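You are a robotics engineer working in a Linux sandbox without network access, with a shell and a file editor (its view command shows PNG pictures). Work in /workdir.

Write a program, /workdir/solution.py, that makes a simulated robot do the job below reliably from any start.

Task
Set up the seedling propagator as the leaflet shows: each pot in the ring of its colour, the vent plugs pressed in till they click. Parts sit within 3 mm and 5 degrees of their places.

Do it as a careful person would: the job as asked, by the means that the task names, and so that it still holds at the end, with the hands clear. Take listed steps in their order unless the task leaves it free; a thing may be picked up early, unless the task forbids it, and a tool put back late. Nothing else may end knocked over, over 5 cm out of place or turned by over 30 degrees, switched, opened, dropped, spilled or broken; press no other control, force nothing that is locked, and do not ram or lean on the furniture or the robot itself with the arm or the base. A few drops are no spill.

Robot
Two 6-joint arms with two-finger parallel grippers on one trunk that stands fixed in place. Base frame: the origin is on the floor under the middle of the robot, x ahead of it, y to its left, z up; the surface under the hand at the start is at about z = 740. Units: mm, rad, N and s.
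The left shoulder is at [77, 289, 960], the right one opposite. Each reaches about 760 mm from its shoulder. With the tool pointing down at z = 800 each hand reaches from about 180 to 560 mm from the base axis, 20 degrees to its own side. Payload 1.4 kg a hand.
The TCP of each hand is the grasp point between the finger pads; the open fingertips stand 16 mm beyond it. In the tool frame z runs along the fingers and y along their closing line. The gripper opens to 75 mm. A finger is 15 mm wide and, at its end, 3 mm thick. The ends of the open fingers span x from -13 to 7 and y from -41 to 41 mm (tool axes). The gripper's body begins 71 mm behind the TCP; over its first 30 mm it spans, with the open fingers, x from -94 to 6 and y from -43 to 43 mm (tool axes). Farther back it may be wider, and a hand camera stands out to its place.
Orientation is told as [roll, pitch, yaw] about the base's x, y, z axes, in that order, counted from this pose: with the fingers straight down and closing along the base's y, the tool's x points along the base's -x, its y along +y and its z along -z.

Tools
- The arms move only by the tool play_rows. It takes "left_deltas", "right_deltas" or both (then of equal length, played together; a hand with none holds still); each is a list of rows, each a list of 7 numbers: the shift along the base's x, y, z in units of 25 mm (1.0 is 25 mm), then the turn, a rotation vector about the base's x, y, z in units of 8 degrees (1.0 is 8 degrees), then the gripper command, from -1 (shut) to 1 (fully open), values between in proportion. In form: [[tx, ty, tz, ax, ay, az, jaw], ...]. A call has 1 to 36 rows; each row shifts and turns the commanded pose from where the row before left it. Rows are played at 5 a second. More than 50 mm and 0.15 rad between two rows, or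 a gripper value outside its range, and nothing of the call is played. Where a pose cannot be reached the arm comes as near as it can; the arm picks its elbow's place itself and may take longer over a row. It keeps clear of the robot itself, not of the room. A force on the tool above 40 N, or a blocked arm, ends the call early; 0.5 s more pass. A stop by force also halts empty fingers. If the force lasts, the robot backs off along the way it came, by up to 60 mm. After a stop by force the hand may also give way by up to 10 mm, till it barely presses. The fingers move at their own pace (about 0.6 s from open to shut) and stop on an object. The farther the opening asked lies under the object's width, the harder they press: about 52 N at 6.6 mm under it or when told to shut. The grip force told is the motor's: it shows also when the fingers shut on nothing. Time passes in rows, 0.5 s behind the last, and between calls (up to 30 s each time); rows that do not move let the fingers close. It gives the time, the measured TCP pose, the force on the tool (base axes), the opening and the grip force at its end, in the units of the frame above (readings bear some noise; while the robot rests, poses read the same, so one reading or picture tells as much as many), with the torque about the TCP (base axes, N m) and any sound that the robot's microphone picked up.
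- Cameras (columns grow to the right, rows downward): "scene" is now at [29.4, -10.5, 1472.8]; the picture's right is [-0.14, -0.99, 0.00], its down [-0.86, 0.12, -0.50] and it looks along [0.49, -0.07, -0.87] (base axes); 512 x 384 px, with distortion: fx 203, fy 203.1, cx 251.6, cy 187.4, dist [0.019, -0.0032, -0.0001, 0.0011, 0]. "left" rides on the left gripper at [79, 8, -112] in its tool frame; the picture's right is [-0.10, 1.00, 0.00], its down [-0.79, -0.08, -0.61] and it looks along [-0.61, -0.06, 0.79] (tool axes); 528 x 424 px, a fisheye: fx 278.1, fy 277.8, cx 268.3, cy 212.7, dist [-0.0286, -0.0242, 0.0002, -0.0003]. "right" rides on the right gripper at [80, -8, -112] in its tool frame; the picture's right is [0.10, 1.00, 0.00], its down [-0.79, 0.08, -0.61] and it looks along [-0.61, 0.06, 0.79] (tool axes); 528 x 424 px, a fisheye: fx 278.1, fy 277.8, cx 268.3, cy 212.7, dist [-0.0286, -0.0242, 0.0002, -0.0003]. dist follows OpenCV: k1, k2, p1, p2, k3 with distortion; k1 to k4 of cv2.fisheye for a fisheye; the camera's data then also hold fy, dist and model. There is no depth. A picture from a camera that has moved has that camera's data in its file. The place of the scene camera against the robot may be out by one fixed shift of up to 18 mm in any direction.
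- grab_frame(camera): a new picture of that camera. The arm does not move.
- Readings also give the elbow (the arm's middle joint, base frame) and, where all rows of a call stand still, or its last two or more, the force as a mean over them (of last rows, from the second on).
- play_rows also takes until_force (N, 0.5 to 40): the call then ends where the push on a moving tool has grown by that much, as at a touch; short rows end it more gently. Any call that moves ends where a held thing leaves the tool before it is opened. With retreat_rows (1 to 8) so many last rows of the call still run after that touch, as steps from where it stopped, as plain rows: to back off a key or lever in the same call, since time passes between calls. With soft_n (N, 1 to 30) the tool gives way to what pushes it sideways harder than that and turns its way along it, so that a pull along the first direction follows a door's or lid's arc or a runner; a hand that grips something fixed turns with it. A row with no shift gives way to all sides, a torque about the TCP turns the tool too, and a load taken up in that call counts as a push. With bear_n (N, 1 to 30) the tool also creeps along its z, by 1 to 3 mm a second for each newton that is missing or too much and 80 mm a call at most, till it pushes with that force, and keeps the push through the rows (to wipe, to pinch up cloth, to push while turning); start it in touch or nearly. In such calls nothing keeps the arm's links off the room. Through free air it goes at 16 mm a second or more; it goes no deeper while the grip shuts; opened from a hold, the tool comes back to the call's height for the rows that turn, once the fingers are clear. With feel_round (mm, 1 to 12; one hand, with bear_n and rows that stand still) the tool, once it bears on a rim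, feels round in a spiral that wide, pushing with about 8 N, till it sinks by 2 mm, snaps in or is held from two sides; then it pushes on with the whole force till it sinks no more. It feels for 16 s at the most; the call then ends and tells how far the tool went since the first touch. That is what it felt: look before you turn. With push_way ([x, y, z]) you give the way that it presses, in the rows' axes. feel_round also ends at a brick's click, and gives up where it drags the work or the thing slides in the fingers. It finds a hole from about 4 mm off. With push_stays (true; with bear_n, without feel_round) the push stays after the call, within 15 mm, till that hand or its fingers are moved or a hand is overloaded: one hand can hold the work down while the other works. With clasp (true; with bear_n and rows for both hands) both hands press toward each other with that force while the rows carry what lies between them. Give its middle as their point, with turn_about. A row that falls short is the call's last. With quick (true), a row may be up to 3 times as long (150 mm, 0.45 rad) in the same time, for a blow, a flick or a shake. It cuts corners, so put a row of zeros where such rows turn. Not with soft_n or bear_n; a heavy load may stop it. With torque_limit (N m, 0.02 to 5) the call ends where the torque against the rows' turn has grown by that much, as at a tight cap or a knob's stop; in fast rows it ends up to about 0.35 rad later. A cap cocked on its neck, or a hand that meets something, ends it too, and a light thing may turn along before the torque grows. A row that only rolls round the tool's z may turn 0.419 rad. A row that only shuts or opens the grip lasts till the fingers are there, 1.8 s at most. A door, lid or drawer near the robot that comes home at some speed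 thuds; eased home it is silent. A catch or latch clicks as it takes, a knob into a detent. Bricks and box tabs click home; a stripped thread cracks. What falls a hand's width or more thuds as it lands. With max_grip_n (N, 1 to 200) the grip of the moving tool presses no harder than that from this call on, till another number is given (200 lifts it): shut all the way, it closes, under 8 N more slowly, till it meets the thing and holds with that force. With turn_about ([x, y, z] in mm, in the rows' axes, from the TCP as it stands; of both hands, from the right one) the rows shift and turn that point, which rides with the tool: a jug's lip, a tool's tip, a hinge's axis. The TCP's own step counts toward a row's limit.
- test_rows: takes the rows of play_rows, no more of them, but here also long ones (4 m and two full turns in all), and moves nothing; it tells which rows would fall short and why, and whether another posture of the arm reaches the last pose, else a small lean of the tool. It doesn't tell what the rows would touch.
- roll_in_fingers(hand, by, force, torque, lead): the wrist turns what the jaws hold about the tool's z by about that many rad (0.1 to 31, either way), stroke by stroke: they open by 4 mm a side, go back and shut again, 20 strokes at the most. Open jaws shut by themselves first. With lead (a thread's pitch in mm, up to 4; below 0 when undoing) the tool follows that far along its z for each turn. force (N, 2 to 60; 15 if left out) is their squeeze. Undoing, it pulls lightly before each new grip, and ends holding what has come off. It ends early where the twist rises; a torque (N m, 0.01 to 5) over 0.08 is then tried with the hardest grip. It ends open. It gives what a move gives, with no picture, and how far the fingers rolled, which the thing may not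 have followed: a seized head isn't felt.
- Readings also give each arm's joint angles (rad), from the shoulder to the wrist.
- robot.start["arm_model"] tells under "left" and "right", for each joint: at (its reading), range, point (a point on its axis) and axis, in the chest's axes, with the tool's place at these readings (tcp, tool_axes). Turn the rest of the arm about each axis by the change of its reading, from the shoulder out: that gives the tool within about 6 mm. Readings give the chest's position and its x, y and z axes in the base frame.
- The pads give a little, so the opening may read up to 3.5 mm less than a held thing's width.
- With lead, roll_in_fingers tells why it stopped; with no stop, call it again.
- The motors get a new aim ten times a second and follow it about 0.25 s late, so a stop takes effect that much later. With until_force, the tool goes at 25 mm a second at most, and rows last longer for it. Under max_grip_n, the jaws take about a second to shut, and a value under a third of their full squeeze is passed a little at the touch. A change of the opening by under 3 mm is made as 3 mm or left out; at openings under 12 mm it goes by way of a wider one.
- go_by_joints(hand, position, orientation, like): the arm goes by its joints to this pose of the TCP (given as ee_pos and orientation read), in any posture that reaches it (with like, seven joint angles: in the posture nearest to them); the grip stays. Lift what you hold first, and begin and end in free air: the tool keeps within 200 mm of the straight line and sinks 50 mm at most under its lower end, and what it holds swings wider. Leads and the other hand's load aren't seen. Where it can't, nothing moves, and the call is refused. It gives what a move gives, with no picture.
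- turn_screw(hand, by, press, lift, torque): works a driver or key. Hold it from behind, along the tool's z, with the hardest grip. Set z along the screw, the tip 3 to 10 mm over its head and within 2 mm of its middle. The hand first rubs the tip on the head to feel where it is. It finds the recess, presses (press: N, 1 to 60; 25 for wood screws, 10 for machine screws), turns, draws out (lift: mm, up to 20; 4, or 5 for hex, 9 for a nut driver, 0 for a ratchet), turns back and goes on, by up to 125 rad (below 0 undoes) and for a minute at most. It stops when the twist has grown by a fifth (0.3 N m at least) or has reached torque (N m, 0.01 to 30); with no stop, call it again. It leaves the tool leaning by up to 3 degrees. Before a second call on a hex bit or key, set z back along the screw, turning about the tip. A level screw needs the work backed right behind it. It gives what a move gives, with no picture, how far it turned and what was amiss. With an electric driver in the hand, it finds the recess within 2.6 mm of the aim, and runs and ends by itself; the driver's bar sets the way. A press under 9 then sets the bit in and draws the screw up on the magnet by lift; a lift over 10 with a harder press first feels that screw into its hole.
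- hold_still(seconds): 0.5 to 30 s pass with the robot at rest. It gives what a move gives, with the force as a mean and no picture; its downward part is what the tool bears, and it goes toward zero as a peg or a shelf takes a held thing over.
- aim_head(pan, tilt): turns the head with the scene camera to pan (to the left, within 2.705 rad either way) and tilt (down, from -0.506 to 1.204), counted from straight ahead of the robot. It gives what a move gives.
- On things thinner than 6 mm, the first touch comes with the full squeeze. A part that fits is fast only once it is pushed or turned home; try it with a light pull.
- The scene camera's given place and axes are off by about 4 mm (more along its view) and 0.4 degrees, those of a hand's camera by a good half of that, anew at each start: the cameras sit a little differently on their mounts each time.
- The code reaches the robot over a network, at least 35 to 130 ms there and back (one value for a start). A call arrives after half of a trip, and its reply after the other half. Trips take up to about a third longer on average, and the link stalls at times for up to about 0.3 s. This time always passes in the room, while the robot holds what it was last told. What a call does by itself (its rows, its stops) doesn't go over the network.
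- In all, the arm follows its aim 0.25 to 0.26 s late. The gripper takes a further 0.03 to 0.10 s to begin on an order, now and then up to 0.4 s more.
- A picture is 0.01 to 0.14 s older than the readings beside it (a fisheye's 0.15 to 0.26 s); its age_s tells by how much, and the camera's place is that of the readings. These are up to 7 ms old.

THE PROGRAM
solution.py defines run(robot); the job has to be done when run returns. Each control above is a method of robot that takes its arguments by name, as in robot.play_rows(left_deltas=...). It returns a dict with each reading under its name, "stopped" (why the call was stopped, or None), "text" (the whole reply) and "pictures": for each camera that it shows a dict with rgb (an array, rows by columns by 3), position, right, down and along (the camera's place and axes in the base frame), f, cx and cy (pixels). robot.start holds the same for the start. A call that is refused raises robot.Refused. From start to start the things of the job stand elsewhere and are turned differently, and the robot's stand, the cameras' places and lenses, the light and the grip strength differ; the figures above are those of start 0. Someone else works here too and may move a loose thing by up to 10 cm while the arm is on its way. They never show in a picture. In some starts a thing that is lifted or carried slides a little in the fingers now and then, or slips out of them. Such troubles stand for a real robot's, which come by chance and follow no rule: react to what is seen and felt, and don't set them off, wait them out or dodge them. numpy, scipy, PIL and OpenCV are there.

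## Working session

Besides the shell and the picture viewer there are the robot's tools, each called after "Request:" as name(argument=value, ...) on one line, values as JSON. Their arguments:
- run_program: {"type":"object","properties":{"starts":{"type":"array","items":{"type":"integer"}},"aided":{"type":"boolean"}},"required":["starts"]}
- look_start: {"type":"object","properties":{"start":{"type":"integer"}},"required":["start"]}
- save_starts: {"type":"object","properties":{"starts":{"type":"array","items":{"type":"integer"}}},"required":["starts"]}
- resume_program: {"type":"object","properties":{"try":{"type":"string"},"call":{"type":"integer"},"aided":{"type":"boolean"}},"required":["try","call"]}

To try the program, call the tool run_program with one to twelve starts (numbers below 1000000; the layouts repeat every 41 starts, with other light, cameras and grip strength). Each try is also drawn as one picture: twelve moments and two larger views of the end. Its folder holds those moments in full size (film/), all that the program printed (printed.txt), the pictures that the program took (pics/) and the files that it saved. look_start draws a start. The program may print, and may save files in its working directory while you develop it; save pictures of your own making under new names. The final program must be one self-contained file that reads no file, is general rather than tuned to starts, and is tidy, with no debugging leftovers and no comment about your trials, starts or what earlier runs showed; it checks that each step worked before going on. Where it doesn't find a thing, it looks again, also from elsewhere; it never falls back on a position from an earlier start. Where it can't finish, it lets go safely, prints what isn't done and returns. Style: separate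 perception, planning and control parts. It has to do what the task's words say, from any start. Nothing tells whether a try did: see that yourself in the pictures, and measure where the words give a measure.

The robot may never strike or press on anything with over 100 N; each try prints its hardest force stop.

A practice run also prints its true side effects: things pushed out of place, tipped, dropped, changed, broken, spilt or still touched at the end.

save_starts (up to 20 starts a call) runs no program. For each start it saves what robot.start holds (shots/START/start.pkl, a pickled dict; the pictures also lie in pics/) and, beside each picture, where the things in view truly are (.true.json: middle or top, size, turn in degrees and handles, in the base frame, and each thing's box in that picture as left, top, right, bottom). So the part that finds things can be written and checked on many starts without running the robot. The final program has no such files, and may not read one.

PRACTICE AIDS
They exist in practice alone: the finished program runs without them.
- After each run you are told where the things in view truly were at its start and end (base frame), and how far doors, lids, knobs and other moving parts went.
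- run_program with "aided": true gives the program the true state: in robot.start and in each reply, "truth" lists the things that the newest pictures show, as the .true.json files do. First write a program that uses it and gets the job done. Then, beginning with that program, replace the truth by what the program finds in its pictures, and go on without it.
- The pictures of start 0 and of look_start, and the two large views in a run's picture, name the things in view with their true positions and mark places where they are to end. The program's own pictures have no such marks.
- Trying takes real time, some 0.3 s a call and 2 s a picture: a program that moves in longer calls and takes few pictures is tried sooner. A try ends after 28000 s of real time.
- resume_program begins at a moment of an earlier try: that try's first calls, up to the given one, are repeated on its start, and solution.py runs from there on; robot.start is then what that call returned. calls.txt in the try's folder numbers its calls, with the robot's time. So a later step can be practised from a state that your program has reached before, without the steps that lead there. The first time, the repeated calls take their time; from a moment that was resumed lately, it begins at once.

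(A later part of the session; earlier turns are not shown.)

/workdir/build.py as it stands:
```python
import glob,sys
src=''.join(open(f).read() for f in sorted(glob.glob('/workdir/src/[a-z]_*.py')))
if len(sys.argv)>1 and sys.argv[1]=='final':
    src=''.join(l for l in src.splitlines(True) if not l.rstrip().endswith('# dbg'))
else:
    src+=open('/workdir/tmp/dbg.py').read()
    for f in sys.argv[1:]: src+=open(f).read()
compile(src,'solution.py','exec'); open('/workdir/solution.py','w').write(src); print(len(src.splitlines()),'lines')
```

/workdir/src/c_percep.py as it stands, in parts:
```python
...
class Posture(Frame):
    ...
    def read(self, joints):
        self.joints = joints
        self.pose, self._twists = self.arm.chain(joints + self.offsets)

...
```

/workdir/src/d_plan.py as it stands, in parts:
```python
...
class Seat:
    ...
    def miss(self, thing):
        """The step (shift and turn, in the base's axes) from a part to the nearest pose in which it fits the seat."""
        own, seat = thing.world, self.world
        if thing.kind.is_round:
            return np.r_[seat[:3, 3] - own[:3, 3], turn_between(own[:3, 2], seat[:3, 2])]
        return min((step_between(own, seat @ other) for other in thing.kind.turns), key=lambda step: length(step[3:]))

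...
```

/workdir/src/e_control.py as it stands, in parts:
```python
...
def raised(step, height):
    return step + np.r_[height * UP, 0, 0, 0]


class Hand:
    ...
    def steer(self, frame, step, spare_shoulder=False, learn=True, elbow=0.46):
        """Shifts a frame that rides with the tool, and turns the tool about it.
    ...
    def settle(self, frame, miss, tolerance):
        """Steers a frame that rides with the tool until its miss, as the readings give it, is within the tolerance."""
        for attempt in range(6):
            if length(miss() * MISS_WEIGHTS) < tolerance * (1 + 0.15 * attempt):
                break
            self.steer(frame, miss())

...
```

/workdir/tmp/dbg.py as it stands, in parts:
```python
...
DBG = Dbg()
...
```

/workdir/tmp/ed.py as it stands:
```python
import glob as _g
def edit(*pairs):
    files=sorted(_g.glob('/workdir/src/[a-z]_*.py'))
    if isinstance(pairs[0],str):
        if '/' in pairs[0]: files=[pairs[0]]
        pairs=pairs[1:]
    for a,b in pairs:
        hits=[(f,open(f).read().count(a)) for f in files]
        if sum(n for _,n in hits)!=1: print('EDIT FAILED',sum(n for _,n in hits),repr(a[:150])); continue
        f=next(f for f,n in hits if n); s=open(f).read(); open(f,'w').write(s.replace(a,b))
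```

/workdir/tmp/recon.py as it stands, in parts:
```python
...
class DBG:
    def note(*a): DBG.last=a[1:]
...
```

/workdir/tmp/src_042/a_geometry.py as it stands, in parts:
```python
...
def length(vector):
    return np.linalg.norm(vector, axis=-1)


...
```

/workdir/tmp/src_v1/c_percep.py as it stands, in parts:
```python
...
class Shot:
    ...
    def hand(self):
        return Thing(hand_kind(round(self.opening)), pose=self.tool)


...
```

```bash
cd /workdir; sed -n 330,665p src/e_control.py
```

```text
    def search(self, thing, seat):
        """Looks from several sides for a part that a picture has missed: in its place, on its seat and nearby."""
        scene, shots, matches = self.scene, [], []
        near_seat = seat and length(seat.miss(thing)[:2]) < 40
        if thing.parent and thing.kind.is_round and not thing.kind.snaps:
            scene.belief.loosen(thing, spread(tilt=6), carry(seat.pose, seat.gates[-1][0] * UP))
        for hand in self.go_round(thing):
            track = self.look(hand, thing.root)[thing]
            if scene.reconsider(track, hand.shot) or track.convincing:
                return True
            if near_seat and scene.try_seat(thing, hand.shot, seat):
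                return True
            shots.append(hand.shot)
            if scene.relocate(thing, shots):
                DBG.note("relocated", thing.kind.name, thing.world[:3, 3])  # dbg
                return True
            matches.append(track.match * (thing.parent is not None or track.in_view > 0.5))
        return bool(matches) and (max(matches) > 0.3 if thing.parent else np.median(matches) > 0.4)

    # Taking and putting

    def take(self, move):
        """Grips a part and lifts it."""
        hand, thing, grip = self.hands[move.eye], move.thing, move.grip
        tool = thing.world @ move.hold

        def miss(height):
            return lambda: raised(step_between(hand.tool, thing.world @ move.hold), height)

        def look(*shifted_things):
            tracks = self.look(hand, *shifted_things)
            if self.scene.reconsider(tracks[thing], hand.shot):
                raise Mishap(f"the {thing.kind.name} rests otherwise than it seemed to")
            return tracks

        self.go_over(hand, tool, max(HOVER, SAFE_HEIGHT - tool[2, 3]), move.opening)
        self.expect(hand, thing, look(thing.root))
        for height, tolerance in ((grip.depth + 9, 2.5), (0, 1.6)):
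            hand.settle(hand.eye.tool, miss(height), tolerance)
            if not look()[thing].good and self.look_again(hand)[thing].absent and thing not in self.scene.faint:
                raise Mishap(f"the {thing.kind.name} is not where it was")
        hand.settle(hand.eye.tool, miss(0), 1.0)
        DBG.note("grasp miss", miss(0)())  # dbg
        if length(miss(0)() * MISS_WEIGHTS) < 4:
            hand.set_jaw(0, max_grip_n=grip.squeeze)
        DBG.note("closed", hand.opening, grip.width)  # dbg
        if not -4.5 < hand.opening - grip.width < 1.5 + 3 * move.skew:
            hand.set_jaw(move.opening, max_grip_n=200)
            self.scene.doubted.add(thing)
            raise Mishap(f"the fingers missed the {thing.kind.name}")
        pose = squeezed(thing, move.hold, hand.tool)
        self.scene.attach(thing, hand.eye.tool, IN_HAND + 6 * move.skew * SLIDING, pose)
        hand.move, hand.width, hand.clicked = move, hand.opening, False
        self.look(hand)
        hand.rise(20)
        self.check_load(hand)

    def put(self, hand, seat):
        """Sets the held part on a seat and lets go of it."""
        thing = hand.held

        def seating():
            cost, tool = self.planner.seating(hand.move, seat)
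            if not np.isfinite(cost):
                raise Mishap(f"the {thing.kind.name} cannot be put down as it is held")
            return tool

        if seat.parent and not thing.kind.is_round:
            self.go_over(hand, self.planner.beside(hand.shot, thing, shifted(seating(), seat.hover * UP), seat.parent))
            self.expect(hand, seat.parent, self.check_load(hand, seat.parent))
        self.go_over(hand, seating(), seat.hover)
        self.come_near(hand, seat)
        if seat.gates:
            self.guide_in(hand, seat)
        else:
            hand.lower(thing, lambda: seat.miss(thing), -4)
            self.check_load(hand)
        if seat.roomy:
            self.centre(hand, seat)
        self.let_go(hand, seat)
        if seat.parent and not thing.kind.is_round:
            self.look_over(thing, seat)

    def come_near(self, hand, seat):
        """Looks at the held part and its seat from where both show well, then goes most of the way down."""
        thing = hand.held
        if seat.parent and thing.kind.is_round:
            self.expect(hand, seat.parent, self.check_load(hand, seat.parent.root))
        else:
            self.check_load(hand)
        if seat.parent and thing in self.scene.doubted - self.scene.faint:
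            raise Mishap(f"the {thing.kind.name} does not show in the hand")
        hand.settle(thing, lambda: raised(seat.miss(thing), seat.hover - 22), 2.5)

    def guide_in(self, hand, seat):
        """Lowers the held part through the seat's gates; where it catches it is lifted and tried a little aside.

        A large part that keeps catching on its last gate is left resting there, to be taken anew.
        """
        thing, gates, large = hand.held, seat.gates, not hand.held.kind.is_round
        ahead, lesson = hand.eye.bearing(seat), np.zeros(3)
        for tried, (along, across) in enumerate(PECKS, 1):
            offset = along * ahead + across * np.cross(UP, ahead) + large * (lesson - LARGE_CREEP * ahead)
            offset /= max(length(offset) / 2.8, 1)

            def miss():
                step = seat.miss(thing)
                inside = ramp(gates[-1][0] + step[2], 4, 11)
                return step + np.r_[offset + inside * (seat.slack() - CREEP * ahead), 0, 0, 0]

            for (height, tolerance), (floor, _) in zip(gates, [*gates[1:], (-6, 0)]):
                self.line_up(hand, lambda: raised(miss(), height + 3), tolerance)
                hand.steer(thing, raised(miss(), height - 2.5), spare_shoulder=True, learn=False)
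                DBG.note("entered", raised(miss(), height), hand.force)  # dbg
                if not hand.lower(thing, miss, floor + 3, height, 3 + 2.5 * tolerance):
                    break
            if not hand.clicked:
                self.check_load(hand)
            DBG.note("down", seat.miss(thing), "fault", seat.fault(thing), hand.force)  # dbg
            if hand.clicked or seat.has_taken(thing) and (not thing.kind.snaps or hand.press(thing)):
                return
            left, lesson = -seat.miss(thing)[2], seat.miss(thing)[:3] * [0.4, 0.4, 0]
            if not large:
                hand.rise(seat.hover - left)
                self.scene.belief.loosen(thing, TURNING, PAD_MIDDLE)
                self.come_near(hand, seat)
            elif tried >= 4 and left < gates[-1][0] + 2:
                return
            else:
                gates = [gate for gate in seat.gates if gate[0] < left + 7] or seat.gates[-1:]
                hand.rise(gates[0][0] + 3 - left)
        raise Mishap(f"the {thing.kind.name} does not go in")

    def line_up(self, hand, miss, tolerance):
        """Steers and looks in turn till a picture shows the held part where it should be."""
        for _ in range(4):
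            hand.settle(hand.held, miss, tolerance)
            self.look(hand)
            DBG.note("align", miss())  # dbg
            if length(miss() * MISS_WEIGHTS) < 1.4 * tolerance:
                return
        hand.settle(hand.held, miss, tolerance)

    def centre(self, hand, seat):
        """Eases the held part, which stands in its seat, to the middle of its place, just clear of the floor.

        If it seems to be above the floor, it is farther along the line of sight than it seems.
        """
        height = -seat.miss(hand.held)[2]
        offset = seat.slack() - 0.6 * np.clip(height, -1.5, 1.5) * hand.eye.bearing(seat)
        if height < 3 and length(seat.miss(hand.held)[:2] + offset[:2]) > 0.9:
            hand.settle(hand.held, lambda: raised(seat.miss(hand.held) + np.r_[offset, 0, 0, 0], height + 1), 0.55)
            DBG.note("centred", seat.miss(hand.held) + np.r_[offset, 0, 0, 0], offset, height)  # dbg

    def let_go(self, hand, seat):
        """Opens the fingers, draws them up and looks at how the part stands."""
        thing, grip = hand.held, hand.move.grip
        hand.relax()
        pose = thing.world if seat.parent else thing.rest.below(thing.world)
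        self.scene.attach(thing, seat.parent, thing.spread(1, 1, 1, 1), pose)
        hand.move = None
        hand.set_jaw(grip.opening(RELEASE_GAP), max_grip_n=200)
        hand.rise(grip.depth + 14)
        convincing = self.look(hand)[thing].convincing
        if seat.parent and not (convincing and seat.fault(thing) < seat.tolerance):
            self.scene.try_seat(thing, hand.shot, seat)
        if not convincing:
            self.scene.doubted.add(thing)
        DBG.note("released", seat.miss(thing), "fault", seat.fault(thing))  # dbg
        DBG.scene(self, "put", thing)  # dbg

    def empty_hands(self):
        """After a mishap, sets down what a hand still holds and notes what it has lost."""
        for hand in (hand for hand in self.hands.values() if hand.held):
            thing, move = hand.held, hand.move
            hand.play([], rests=4)
            if hand.opening < hand.width / 2:
                self.scene.attach(thing, None, thing.spread(5, yaw=3), thing.rest.below(thing.world))
                self.scene.doubted.add(thing)
                self.scene.fallen.add(thing)
                hand.move = None
            elif hand.clicked:
                self.let_go(hand, move.seat)
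            else:
                hand.width = hand.opening
                seat = self.planner.aside(move)
                if seat is None:
                    raise Unfinished(f"there is no room to set the {thing.kind.name} down")
                self.put(hand, seat)

    def end(self):
        """Leaves nothing in the hands and takes them out of the way."""
        for hand in self.hands.values():
            with contextlib.suppress(Mishap, self.robot.Refused):
                if hand.held:
                    thing, below = hand.held, Seat(None, hand.held.rest.below(hand.held.world))
                    hand.move = None
                    hand.lower(thing, lambda: raised(np.zeros(6), below.miss(thing)[2]), -4)
                    hand.set_jaw(min(hand.opening + 14, WIDEST))
            for _ in range(3):
                with contextlib.suppress(Mishap, self.robot.Refused):
                    hand.park()


class Job:
    """The steps of the leaflet, each of them checked before the next begins."""

    def __init__(self, robot):
        tray, rack, dome, tube, gauge = map(Thing, (make_tray(), make_rack(), make_dome(), make_tube(), make_float()))
        pots = {colour: Thing(make_pot(colour)) for colour in RINGS}
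        plugs = [Thing(kind) for kind in [make_plug()] * len(VENTS)]
        self.tray, self.plugs, self.steps = tray, plugs, [[rack], [tube], [gauge], list(pots.values()), [dome], plugs]
        self.seats = seats = {}
        seats[rack] = Seat(tray, make_pose(TRAY_FLOOR * UP), 3.0, [(LEDGE - TRAY_FLOOR, 1.3), (3.5, 0.6)])
        seats[tube] = Seat(rack, np.eye(4), 4.5, [(PLATE, 0.6)], seats[rack])
        seats[gauge] = Seat(tube, make_pose(TUBE_FLOOR * UP), 4.5, [(40, 0.6)], seats[tube])
        for colour, pot in pots.items():
            seats[pot] = Seat(rack, make_pose([*RINGS[colour], 0]), 5.0, [(PLATE, 1.0)], seats[rack], True)
        seats[dome] = Seat(tray, make_pose(LEDGE * UP), 4.8, [(48, 2.5), (RIM - LEDGE, 0.8)])
        for plug, x in zip(plugs, VENTS):
            seats[plug] = Seat(dome, make_pose([x, 0, ROOF - STUB]), 4.5, [(STUB, 0.6)])
        plain = [tray, rack, dome, pots["yellow"], pots["blue"], pots["orange"], gauge, *plugs]
        self.place = Workplace(robot, [*plain, pots["white"], tube])
        self.scene, self.done, self.snapped = self.place.scene, set(), set()
        self.attempts, self.searches = collections.Counter(), collections.Counter()
        self.tray_is_placed, self.latest = False, None

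    @property
    def to_do(self):
        return [thing for step in self.steps for thing in step if thing not in self.done]

    def run(self):
        for _ in range(MAX_ROUNDS):
            try:
                if not self.place.planner:
                    self.place.begin()
                self.place.empty_hands()
                self.clear_doubts()
                self.check_seats()
                if self.doubts():
                    continue
                if not self.to_do:
                    return
                self.carry_out(self.next_move())
            except (Mishap, self.place.robot.Refused, np.linalg.LinAlgError) as mishap:
                print(f"Trying again: {mishap}.")
                if self.place.aim:
                    self.place.planner.shun(*self.place.aim)
                DBG.note("MISHAP", str(mishap))  # dbg
        raise Unfinished("too much went wrong")

    def doubts(self):
        """The parts that a picture has missed, but for those under the dome and those often missed wrongly."""
        covered = [thing for step in self.steps[:4] for thing in step] if self.steps[4][0] in self.done else []
        return [thing for thing in self.scene.parts
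                if thing in self.scene.doubted and thing not in covered and self.searches[thing] < 3]

    def clear_doubts(self):
        while self.doubts():
            thing = self.doubts()[0]
            seat, was_done, place = self.seats.get(thing), thing in self.done, thing.middle
            DBG.note("SEARCH", thing.kind.name); DBG.focus = [thing]  # dbg
            self.searches[thing] += 1
            if self.place.search(thing, seat):
                self.scene.doubted.discard(thing)
                if length(thing.middle - place) < 6 and thing not in self.scene.fallen:
                    self.scene.faint.add(thing)
                if was_done and (thing.parent is not seat.parent or thing is self.latest and not self.sits(thing)):
                    self.done.discard(thing)
            elif was_done:
                self.scene.doubted.discard(thing)
            else:
                self.scene.give_up(thing)
                self.place.survey()

    def sits(self, thing):
        seat = self.seats[thing]
        fits = seat.fault(thing) < seat.tolerance * (0.9 + 0.1 * self.attempts[thing])
        return thing.parent is seat.parent and (thing in self.snapped if thing.kind.snaps else fits)

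    def check_seats(self):
        """Ticks off the parts that are seen on their seats. After the last of several, their base is looked over."""
        for step in self.steps:
            for thing in (thing for thing in step if thing not in self.done and self.sits(thing)):
                seat, self.latest = self.seats[thing], thing
                self.scene.attach(thing, seat.parent, thing.spread(0.6, 0.1, 0.1, 0.4), seat.settled(thing))
                self.done.add(thing)
                DBG.note("DONE", thing.kind.name)  # dbg
                if len(step) > 1 and self.done.issuperset(step):
                    self.scene.doubted.add(seat.parent)
                    self.searches.clear()

    def next_move(self):
        planner = self.place.planner
        if not self.tray_is_placed:
            places = {self.tray: np.eye(4)}
            for thing in self.to_do:
                places[thing] = places[self.seats[thing].parent] @ self.seats[thing].pose
            move = planner.tray_move(self.tray, {thing: places[thing] for thing in self.to_do})
            if move and self.attempts[self.tray] < 3:
                return move
            self.tray_is_placed = True
        step = next(step for step in self.steps if self.to_do[0] in step)
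        things = [thing for thing in step if thing not in self.done]
        if things == self.plugs:
            self.seats.update(zip(things, planner.pair_off(things, [self.seats[thing] for thing in things])))
        return planner.first_of({thing: self.seats[thing] for thing in things})

    def carry_out(self, move):
        thing, hand = move.thing, self.place.hands[move.eye]
        if not np.isfinite(move.cost):
            raise Unfinished(f"there is no way to bring the {thing.kind.name} to its place")
        if self.attempts[thing] >= MAX_ATTEMPTS:
            raise Unfinished(f"the {thing.kind.name} could not be fitted")
        DBG.move(thing, move)  # dbg
        self.attempts[thing] += 1
        self.searches[thing] = 0
        self.place.take(move)
        try:
            self.place.put(hand, move.seat)
        finally:
            if hand.clicked and thing.kind.snaps:
                self.snapped.add(thing)
        self.tray_is_placed = True


def run(robot):
    job = Job(robot)
    try:
        job.run()
        print("The propagator is set up.")
    except Exception as reason:
        DBG.note(traceback.format_exc())  # dbg
        print(f"Stopped: {reason}. Not in place: {', '.join(thing.kind.name for thing in job.to_do)}.")
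    job.place.end()
```

```bash
cd /workdir; sed -n 1,110p src/d_plan.py; cat tmp/final.py; cat tmp/pottray.py
```

```text
# ======================================================================================================================
# Planning
# ======================================================================================================================

HOVER, GUIDE_ROOM = 45.0, 33.0
# With the tool above this height the fingertips clear the tallest loose part.
SAFE_HEIGHT = TABLE + 126
APPROACH_GAP, RELEASE_GAP = 18, 10
# The arm is unsteady when its elbow is bent by less than this.
EASY_ELBOW = 0.62
TILTS, SKEWS = np.arange(-50, 61, 5) * DEG, np.array([25, -25, 45, -45]) * DEG
RELAY_COST, TRAY_COST, CLEARING_COST, SKEW_COST = 3.0, 4.0, 5.0, 10.0


class Seat:
    """Where a part goes: on which other part (None for the table), how exactly, and through which gates.

    A gate is a height above the seat at which the part enters an opening, with how well it must be lined up there.
    A part with play in its seat can make up for how the other part sits on its own seat, the one below; in a roomy
    seat it has to be centred.
    """

    def __init__(self, parent, pose, tolerance=np.inf, gates=(), below=None, roomy=False):
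        self.parent, self.pose, self.tolerance, self.gates, self.below = parent, pose, tolerance, gates, below
        self.roomy, self.hover = roomy, GUIDE_ROOM + (gates[0][0] if gates else 0)

    @property
    def world(self):
        return self.parent.world @ self.pose if self.parent else self.pose

    def miss(self, thing):
        """The step (shift and turn, in the base's axes) from a part to the nearest pose in which it fits the seat."""
        own, seat = thing.world, self.world
        if thing.kind.is_round:
            return np.r_[seat[:3, 3] - own[:3, 3], turn_between(own[:3, 2], seat[:3, 2])]
        return min((step_between(own, seat @ other) for other in thing.kind.turns), key=lambda step: length(step[3:]))

    def slack(self):
        """The level shift to where the seat would be if the parts below it sat just on their own seats."""
        if not self.below:
            return np.zeros(3)
        ideal = nudged(self.parent.world, self.below.miss(self.parent)) @ self.pose
        return np.clip((ideal - self.world)[:3, 3] * [1, 1, 0] + self.below.slack(), -2, 2)

    def fault(self, thing, weights=1.0):
        """How far the farthest corner of a part is from its place."""
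        corners = thing.kind.hull.vertices * ([0.7, 0.7, 0.6] if thing.kind.is_round else 1)
        ways = carry(nudged(thing.world, self.miss(thing)), corners) - carry(thing.world, corners)
        return length(ways * weights).max()

    def has_taken(self, thing):
        """Whether a part that is still held is in far enough to be let go. Its height tells most about that."""
        if thing.kind.is_round:
            return -self.miss(thing)[2] < self.gates[-1][0] / 2 and length(self.miss(thing)[:2]) < 8
        return self.fault(thing, [0.5, 0.5, 1]) < 0.9 * self.tolerance

    def settled(self, thing):
        """The pose of a part that stands squarely on this seat, at the spot where it is seen."""
        local = inverse(self.world) @ thing.world
        return self.world @ make_pose([*local[:2, 3], 0], about_z(heading(local)))


class Ground:
    """What stands around the kit: the robot's deck, the leaflets, and maybe low things beside the kit's own area."""
    CELL, CORNER, SHAPE = 2.0, np.array([-100, -900]), (560, 850)

    def __init__(self, things, leaflets):
        middles, outside = np.array([thing.world[:3, 3] for thing in things]), np.ones(self.SHAPE, np.uint8)
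        self.near = max(middles[:, 0].min() + 10, DECK_FRONT + 80)
        corners = list(itertools.product(*np.c_[middles.min(0), middles.max(0)]))
        self.draw(outside, np.vstack([corners, *(carry(thing.world, thing.kind.vertices) for thing in things)]), 0)
        self.unknown = np.float32(TABLE + 22 * (ndimage.distance_transform_edt(outside) * self.CELL > 26))
        places = np.moveaxis(np.indices(self.SHAPE), 0, -1) * self.CELL + self.CORNER
        self.fixed = np.float32(DECK_TOP + 14) * (places[..., 0] < DECK_FRONT + 12)
        for leaflet in leaflets:
            behind, aside = np.moveaxis((places - leaflet[:2, 3]) @ leaflet[:2, :2], -1, 0)
            sheet = TABLE + np.minimum((behind + 18) / np.tan(LEAFLET_LEAN), LEAFLET_HEIGHT)
            self.fixed = np.maximum(self.fixed, np.float32(sheet * (np.abs(aside) < LEAFLET_HALF + 10)))

    @classmethod
    def cells(cls, points):
        return np.clip(np.rint((points[..., :2] - cls.CORNER) / cls.CELL), 0, np.array(cls.SHAPE) - 1).astype(np.int32)

    @classmethod
    def draw(cls, grid, points, value):
        cv2.fillConvexPoly(grid, cv2.convexHull(cls.cells(points)[:, ::-1].copy()), value)


class Relief:
    """The heights of all that stands on the table but the part to be moved, widened by several margins."""
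    MARGINS, COSTS = (2, 5, 10, 18), (np.inf, 2.5, 0.6, 0.2)

    def __init__(self, ground, things, moved):
        self.ground, heights = ground, ground.unknown.copy()
        if moved:
            ground.draw(heights, carry(moved.world, moved.rest.sole(45)), TABLE)
        pieces = [carry(thing.world, solid.vertices) for thing in things if moved not in thing.lineage()
                  for solid in thing.kind.bulk]
        for piece in sorted(pieces, key=lambda piece: piece[:, 2].max()):
            ground.draw(heights, piece, piece[:, 2].max())
        disks = (length(np.moveaxis(np.mgrid[-9:10, -9:10], 0, -1)) * ground.CELL <= margin for margin in self.MARGINS)
        self.layers = np.stack([cv2.dilate(np.maximum(heights, ground.fixed), np.uint8(disk)) for disk in disks], -1)

    def headroom(self, poses, points):
        """For each pose and margin, how far the lowest of the points that ride on the pose is above the relief."""
        world = points @ np.swapaxes(poses[..., :3, :3], -1, -2) + poses[..., None, :3, 3]
        cells = self.ground.cells(world)
        return (world[..., 2:] - self.layers[cells[..., 0], cells[..., 1]]).min(-2)
# final offsets of the parts from their places: against the part that takes them / against the tray
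import sys,glob,pickle,numpy as np
R={"yellow": (56, 27), "white": (56, -27), "blue": (-56, 27), "orange": (-56, -27)}
def rot(a): a=np.radians(a); return np.array([[np.cos(a),-np.sin(a)],[np.sin(a),np.cos(a)]])
for d in [x for a in sys.argv[1:] for x in sorted(glob.glob(f'/workdir/runs/{a}*'))]:
    L=pickle.load(open(d+'/log.pkl','rb')); T={}; P=[]
    for e in L:
        if e[0]=='shot':
            for t in e[6]: T[t['name']]=t
            p=[t for t in e[6] if 'plug' in t['name']]
            if len(p)==2: P=p
    if not T: continue
    c=lambda n:np.array(T[n]['centre'][:2]); tr,ra,do,tu,fl='green water tray','grey pot rack','clear dome','black gauge tube','orange float'
    ty=T[tr]['yaw']; near=lambda y:ty+180*round((y-ty)/180); n=np.linalg.norm
    o=[f"rack {n(c(ra)-c(tr)):.1f} dome {n(c(do)-c(tr)):.1f} tube {n(c(tu)-c(ra)):.1f}/{n(c(tu)-c(tr)):.1f} t{T[tu]['tilt']} float {n(c(fl)-c(tu)):.1f}/{n(c(fl)-c(tr)):.1f} t{T[fl]['tilt']}"]
    for k,v in R.items():
        m=k+' seedling pot'; o.append(f"{k[0]} {n(c(m)-c(ra)-rot(T[ra]['yaw'])@v):.1f}/{n(c(m)-c(tr)-rot(near(T[ra]['yaw']))@v):.1f} t{T[m]['tilt']}")
    print(d.split('/')[-1],*o)
import sys,glob,pickle,re,numpy as np
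np.set_printoptions(precision=2,suppress=True,linewidth=200)
R={"yellow": (56, 27), "white": (56, -27), "blue": (-56, 27), "orange": (-56, -27)}
def rot(a): a=np.radians(a); return np.array([[np.cos(a),-np.sin(a)],[np.sin(a),np.cos(a)]])
h=lambda w:np.degrees(np.arctan2(w[1,0],w[0,0]))
rows=[]; low=[]
vec=lambda s:np.array([float(x) for x in s.split()])
for d in [x for a in sys.argv[1:] for x in sorted(glob.glob(f'/workdir/runs/{a}*'))]:
    L=pickle.load(open(d+'/log.pkl','rb')); T={}; TT={}; fits={}; cams={}
    for e in L:
        if e[0]=='shot':
            for t in e[6]: T[t['name']]=t
            TT[e[2]]=dict(T); end=e[2]
        if e[0]=='fit': fits[e[2]]={n:w for n,w,*_ in e[5]}; cams[e[2]]=e[3]; fend=e[2]
    tr,ra='green water tray','grey pot rack'; cur=None; last={}; lows=[]
    for l in open(d+'/dbg.txt'):
        m=re.search(r'MOVE (\w+)',l)
        if m: cur=m.group(1)
        m=re.search(r'#(\d+) m',l)
        if m: n=int(m.group(1))
        if ' entered' in l: lows=[]
        m=re.search(r' lower \S+ \[(.*?)\]',l)
        if m: lows.append(vec(m.group(1)))
        if ' down ' in l: nd=n
        if 'released' in l and cur in R: last[cur]=(nd,n,lows)
    for k,(nd,nr,lows) in last.items():
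        m=k+' seedling pot'
        if abs(T[m]['centre'][2]-777.5)>1: continue
        a=fits[nd][k+' pot'][:2,3]-cams[nd][:2,3]; a/=np.linalg.norm(a); M=np.array([a,[-a[1],a[0]]]); o=[]
        for n in (nd,nr,fend):
            t=TT[n]; ty=t[tr]['yaw']; ty+=180*round((t[ra]['yaw']-ty)/180)
            true=np.array(t[m]['centre'][:2])-t[tr]['centre'][:2]-rot(ty)@R[k]
            f=fits[n]; ty=h(f['tray']); ty+=180*round((h(f['rack'])-ty)/180)
            est=f[k+' pot'][:2,3]-f['tray'][:2,3]-rot(ty)@R[k]
            o.append(np.r_[M@true,M@est])
        rows.append(o); low.append([np.r_[-M@x[:2],-x[2]] for x in lows[-4:]] if len(lows)>=4 else np.full((4,3),np.nan))
A=np.array(rows); print(A.shape)
for i,name in enumerate(['down','released','end']):
    B=A[:,i]; print(name,'true',B[:,:2].mean(0),B[:,:2].std(0),'est',B[:,2:].mean(0),B[:,2:].std(0),'err',(B[:,2:]-B[:,:2]).mean(0),(B[:,2:]-B[:,:2]).std(0),'vs end',(A[:,-1,:2]-B[:,:2]).std(0),'pct',np.percentile(np.hypot(*B[:,:2].T),[50,90,97,100]))
low=np.array(low); print(np.nanmean(low,0)); print(np.nanstd(low,0))
```

```bash
cd /workdir; cat tmp/dbg.py | head -80; grep -h "centred" runs/043*/dbg.txt | head -40
```

```text
import pickle, time, traceback
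np.set_printoptions(precision=1, suppress=True, linewidth=200)
NAMES = {'green water tray': 'tray', 'grey pot rack': 'rack', 'clear dome': 'dome', 'black gauge tube': 'tube', 'orange float': 'float', 'red vent plug': 'plug', **{c + ' seedling pot': c + ' pot' for c in RINGS}}
class Dbg:
    def __init__(s): s.log = []; s.truth = []; s.t = 0; s.n = 0; s.focus = None; s.out = open('dbg.txt', 'w'); s.moves = 0
    def fmt(s, a):
        if isinstance(a, np.ndarray) and a.shape == (6,): return str(a[:3].round(1)) + str((a[3:] / DEG).round(1))
        return str(round(a, 2) if isinstance(a, float) else a)
    def note(s, *a): print(f'{s.t:6.1f}', *map(s.fmt, a), file=s.out, flush=True)
    def played(s, hand, commands, r):
        s.t = r['time']; s.moves += 1
        s.log.append(('play', hand.side, np.array(commands), hand.joints, hand.middle.copy(), hand.force, hand.opening, s.t))
        if r['stopped']: s.note('STOPPED', r['stopped'], hand.force, hand.opening)
        extra = [l for l in r['text'].splitlines() if l.strip() and not l.startswith(('time', 'left_', 'right_', 'chest', 'head pan', 'left joints allow', 'right joints allow'))]
        if extra: s.note('TEXT', str(extra)[:300])
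    def shot(s, hand, r):
        s.truth = r.get('truth') or []; s.n += 1; s.pic = r['pictures'][hand.side]
        s.log.append(('shot', hand.side, s.n, hand.joints, hand.opening, {k: v for k, v in s.pic.items() if k != 'rgb'}, s.truth, s.t))
    def err(s, th):
        T = [t for t in s.truth if NAMES.get(t['name']) == th.kind.name]
        if not T: return ''
        c = carry(th.world, [0, 0, th.kind.height / 2]); t = min(T, key=lambda t: length(c - t['centre']))
        return f"e{(c - t['centre']).round(1)}" + ('' if th.kind.is_round else f"y{((heading(th.world) / DEG - t['yaw']) + 90) % 180 - 90:.1f}") + f"t{lean(th.world) / DEG:.1f}/{t['tilt']}"
    def tracks(s, job, hand, tracks):
        s.log.append(('fit', hand.side, s.n, hand.eye.camera.world, hand.tool, [(t.kind.name, t.world, k.count, k.match, k.fill, k.seen) for t, k in tracks.items()]))
        f = [t for t in (s.focus or []) if t in tracks]
        bad = [f'{t.kind.name}:{k.match:.2f}' for t, k in tracks.items() if t not in f and not k.good and k.in_view > 0.7]
        s.note(f'  #{s.n} m{s.moves}', *[f'{t.kind.name} {tracks[t].count}/{tracks[t].match:.2f} {s.err(t)}' for t in f], *(['BAD'] + bad if bad else [])); s.moves = 0
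    def scene(s, job, tag, thing=None):
        if thing is None: s.note(tag, *[f'{t.kind.name}{t.world[:2, 3].round()}' for t in job.scene.things])
        s.save()
    def move(s, thing, m):
        s.focus = [thing] + (m.seat.parent.lineage()[:1] if m.seat.parent else [])
        s.note('MOVE', thing.kind.name, m.eye.arm.side, 'w', m.grip.width, 'tilt', round(np.degrees(np.arcsin(-m.hold[2, 0]))), 'cost', float(m.cost), 'from', thing.world[:3, 3].round(), 'to', m.seat.world[:3, 3].round(), 'skew', round(m.skew / DEG), 'cpu', round(time.process_time()))
    def save(s): pickle.dump(s.log, open('log.pkl', 'wb'))
DBG = Dbg()
_run = run
def run(robot):
    try: _run(robot)
    except Exception: DBG.note(traceback.format_exc()); print(traceback.format_exc()[-600:])
    DBG.note('END cpu', round(time.process_time()), 'pics', DBG.n); DBG.save()
 499.7 centred [ 0.4 -0.  -0.7][ 0.2 -0.4  0. ] [1.3 1.6 0. ] -1.53
 314.4 centred [-0.  -0.1  0.2][ 0.2  0.1 -0. ] [1.1 0.8 0. ] -0.81
 379.5 centred [-2.3  0.1 -1.7][0.1 0.  0. ] [0.9 1.1 0. ] -1.08
 440.3 centred [ 0.5  0.6 -2. ][ 0.1  0.  -0. ] [-0.  -0.8  0. ] 0.73
 504.1 centred [ 0.2  0.1 -0.6][ 0.5 -0.9 -0. ] [ 0.  -1.1  0. ] -0.15
 371.5 centred [-0.1  1.6 -0.5][ 0.1  0.2 -0. ] [-0.5  0.4  0. ] 0.04
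 352.0 centred [ 0.3 -0.3 -0.4][ 0.5  0.4 -0. ] [ 1.3 -0.3  0. ] 0.07
 406.4 centred [-0.1 -0.5  0.1][-0.1  0.   0. ] [ 0.5 -0.7  0. ] -0.59
 470.7 centred [-1.2 -0.7 -2.3][-0.3  0.5 -0. ] [ 0.7 -0.5  0. ] 0.53
 534.7 centred [-0.3 -1.1 -1.3][-0.2  0.2  0. ] [-0.1 -0.4  0. ] 0.21
 377.6 centred [-0.4  0.5 -1.5][-0.5  0.5  0. ] [ 0.4 -0.3  0. ] 0.43
 432.8 centred [-0.1  0.1 -1.3][-0.1  0.2  0. ] [0.7 0.2 0. ] 0.42
 494.3 centred [-0.4  0.4 -1.3][ 0.2 -0.3 -0. ] [ 0.2 -0.2  0. ] 0.4
 565.1 centred [-0.3 -0.2 -1.2][-0.2  0.3  0. ] [ 0.2 -0.4  0. ] 0.16
 759.8 centred [-0.5  0.  -0.9][ 0.1  0.1 -0. ] [1.  0.1 0. ] 0.18
 874.4 centred [-0.2  0.2 -0.1][ 0.1 -0.3  0. ] [1.4 1.  0. ] -0.97
 475.5 centred [ 0.2 -0.3 -3.7][ 0.2  0.3 -0. ] [-0.4 -0.1  0. ] 2.63
 547.6 centred [-0.1 -0.5 -2.1][-0.3  0.2 -0. ] [-0.5 -0.2  0. ] 1.09
 423.0 centred [-0.2 -0.3 -0.2][-0.2  0.2  0. ] [ 0.3 -0.4  0. ] -0.33
 491.3 centred [ 0.7  0.2 -2.9][-0.1  0.2  0. ] [ 0.6 -0.8  0. ] 0.81
 544.2 centred [ 0.6  0.1 -1.5][-0.1  0.1  0. ] [ 0.8 -0.4  0. ] 0.08
 614.2 centred [-3.3 -0.6 -4.8][-0.2  0.3  0. ] [ 0.7 -0.8  0. ] 0.12
```

```bash
cd /workdir; export OMP_NUM_THREADS=1 OPENBLAS_NUM_THREADS=1; cp -r src tmp/src_043; cat > tmp/e.py <<'EOF'
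exec(open('tmp/ed.py').read())
edit(('''        if height < 3 and length(seat.miss(hand.held)[:2] + offset[:2]) > 0.9:
            hand.settle(hand.held, lambda: raised(seat.miss(hand.held) + np.r_[offset, 0, 0, 0], height + 1), 0.55)
            DBG.note("centred", seat.miss(hand.held) + np.r_[offset, 0, 0, 0], offset, height)  # dbg
''','''        for _ in range(6):
            step = raised(seat.miss(hand.held) + np.r_[offset, 0, 0, 0], height + 0.5)
            DBG.note("centred", step, offset, height)  # dbg
            if height > 3 or length(step[:2]) < 0.9:
                break
            hand.steer(hand.held, 0.7 * step, spare_shoulder=True, learn=False)
'''))
EOF
python tmp/e.py; python build.py; python tmp/smoke.py 028_start6 30 2 | tail -3; python tmp/fake.py 3 | tail -5
```

```text
2346 lines
 132.4 closed 26 26
 132.4   #30 m2 rack 466/0.90 e[ 0.4 -4.4  0.6]y-0.4t0.1/0

3 sim 552 calls 233 pics 107 cpu 21 ra:r7/15(0.2) tu:l22/10(0.2) fl:r12/25(1.0) bl:r42/15(0.1) ye:r42/15(0.1) wh:l42/15(0.3) or:r42/-10(2.4) do:l47/10(0.0) pl:l28/10(0.0) pl:l28/10(0.0)
```

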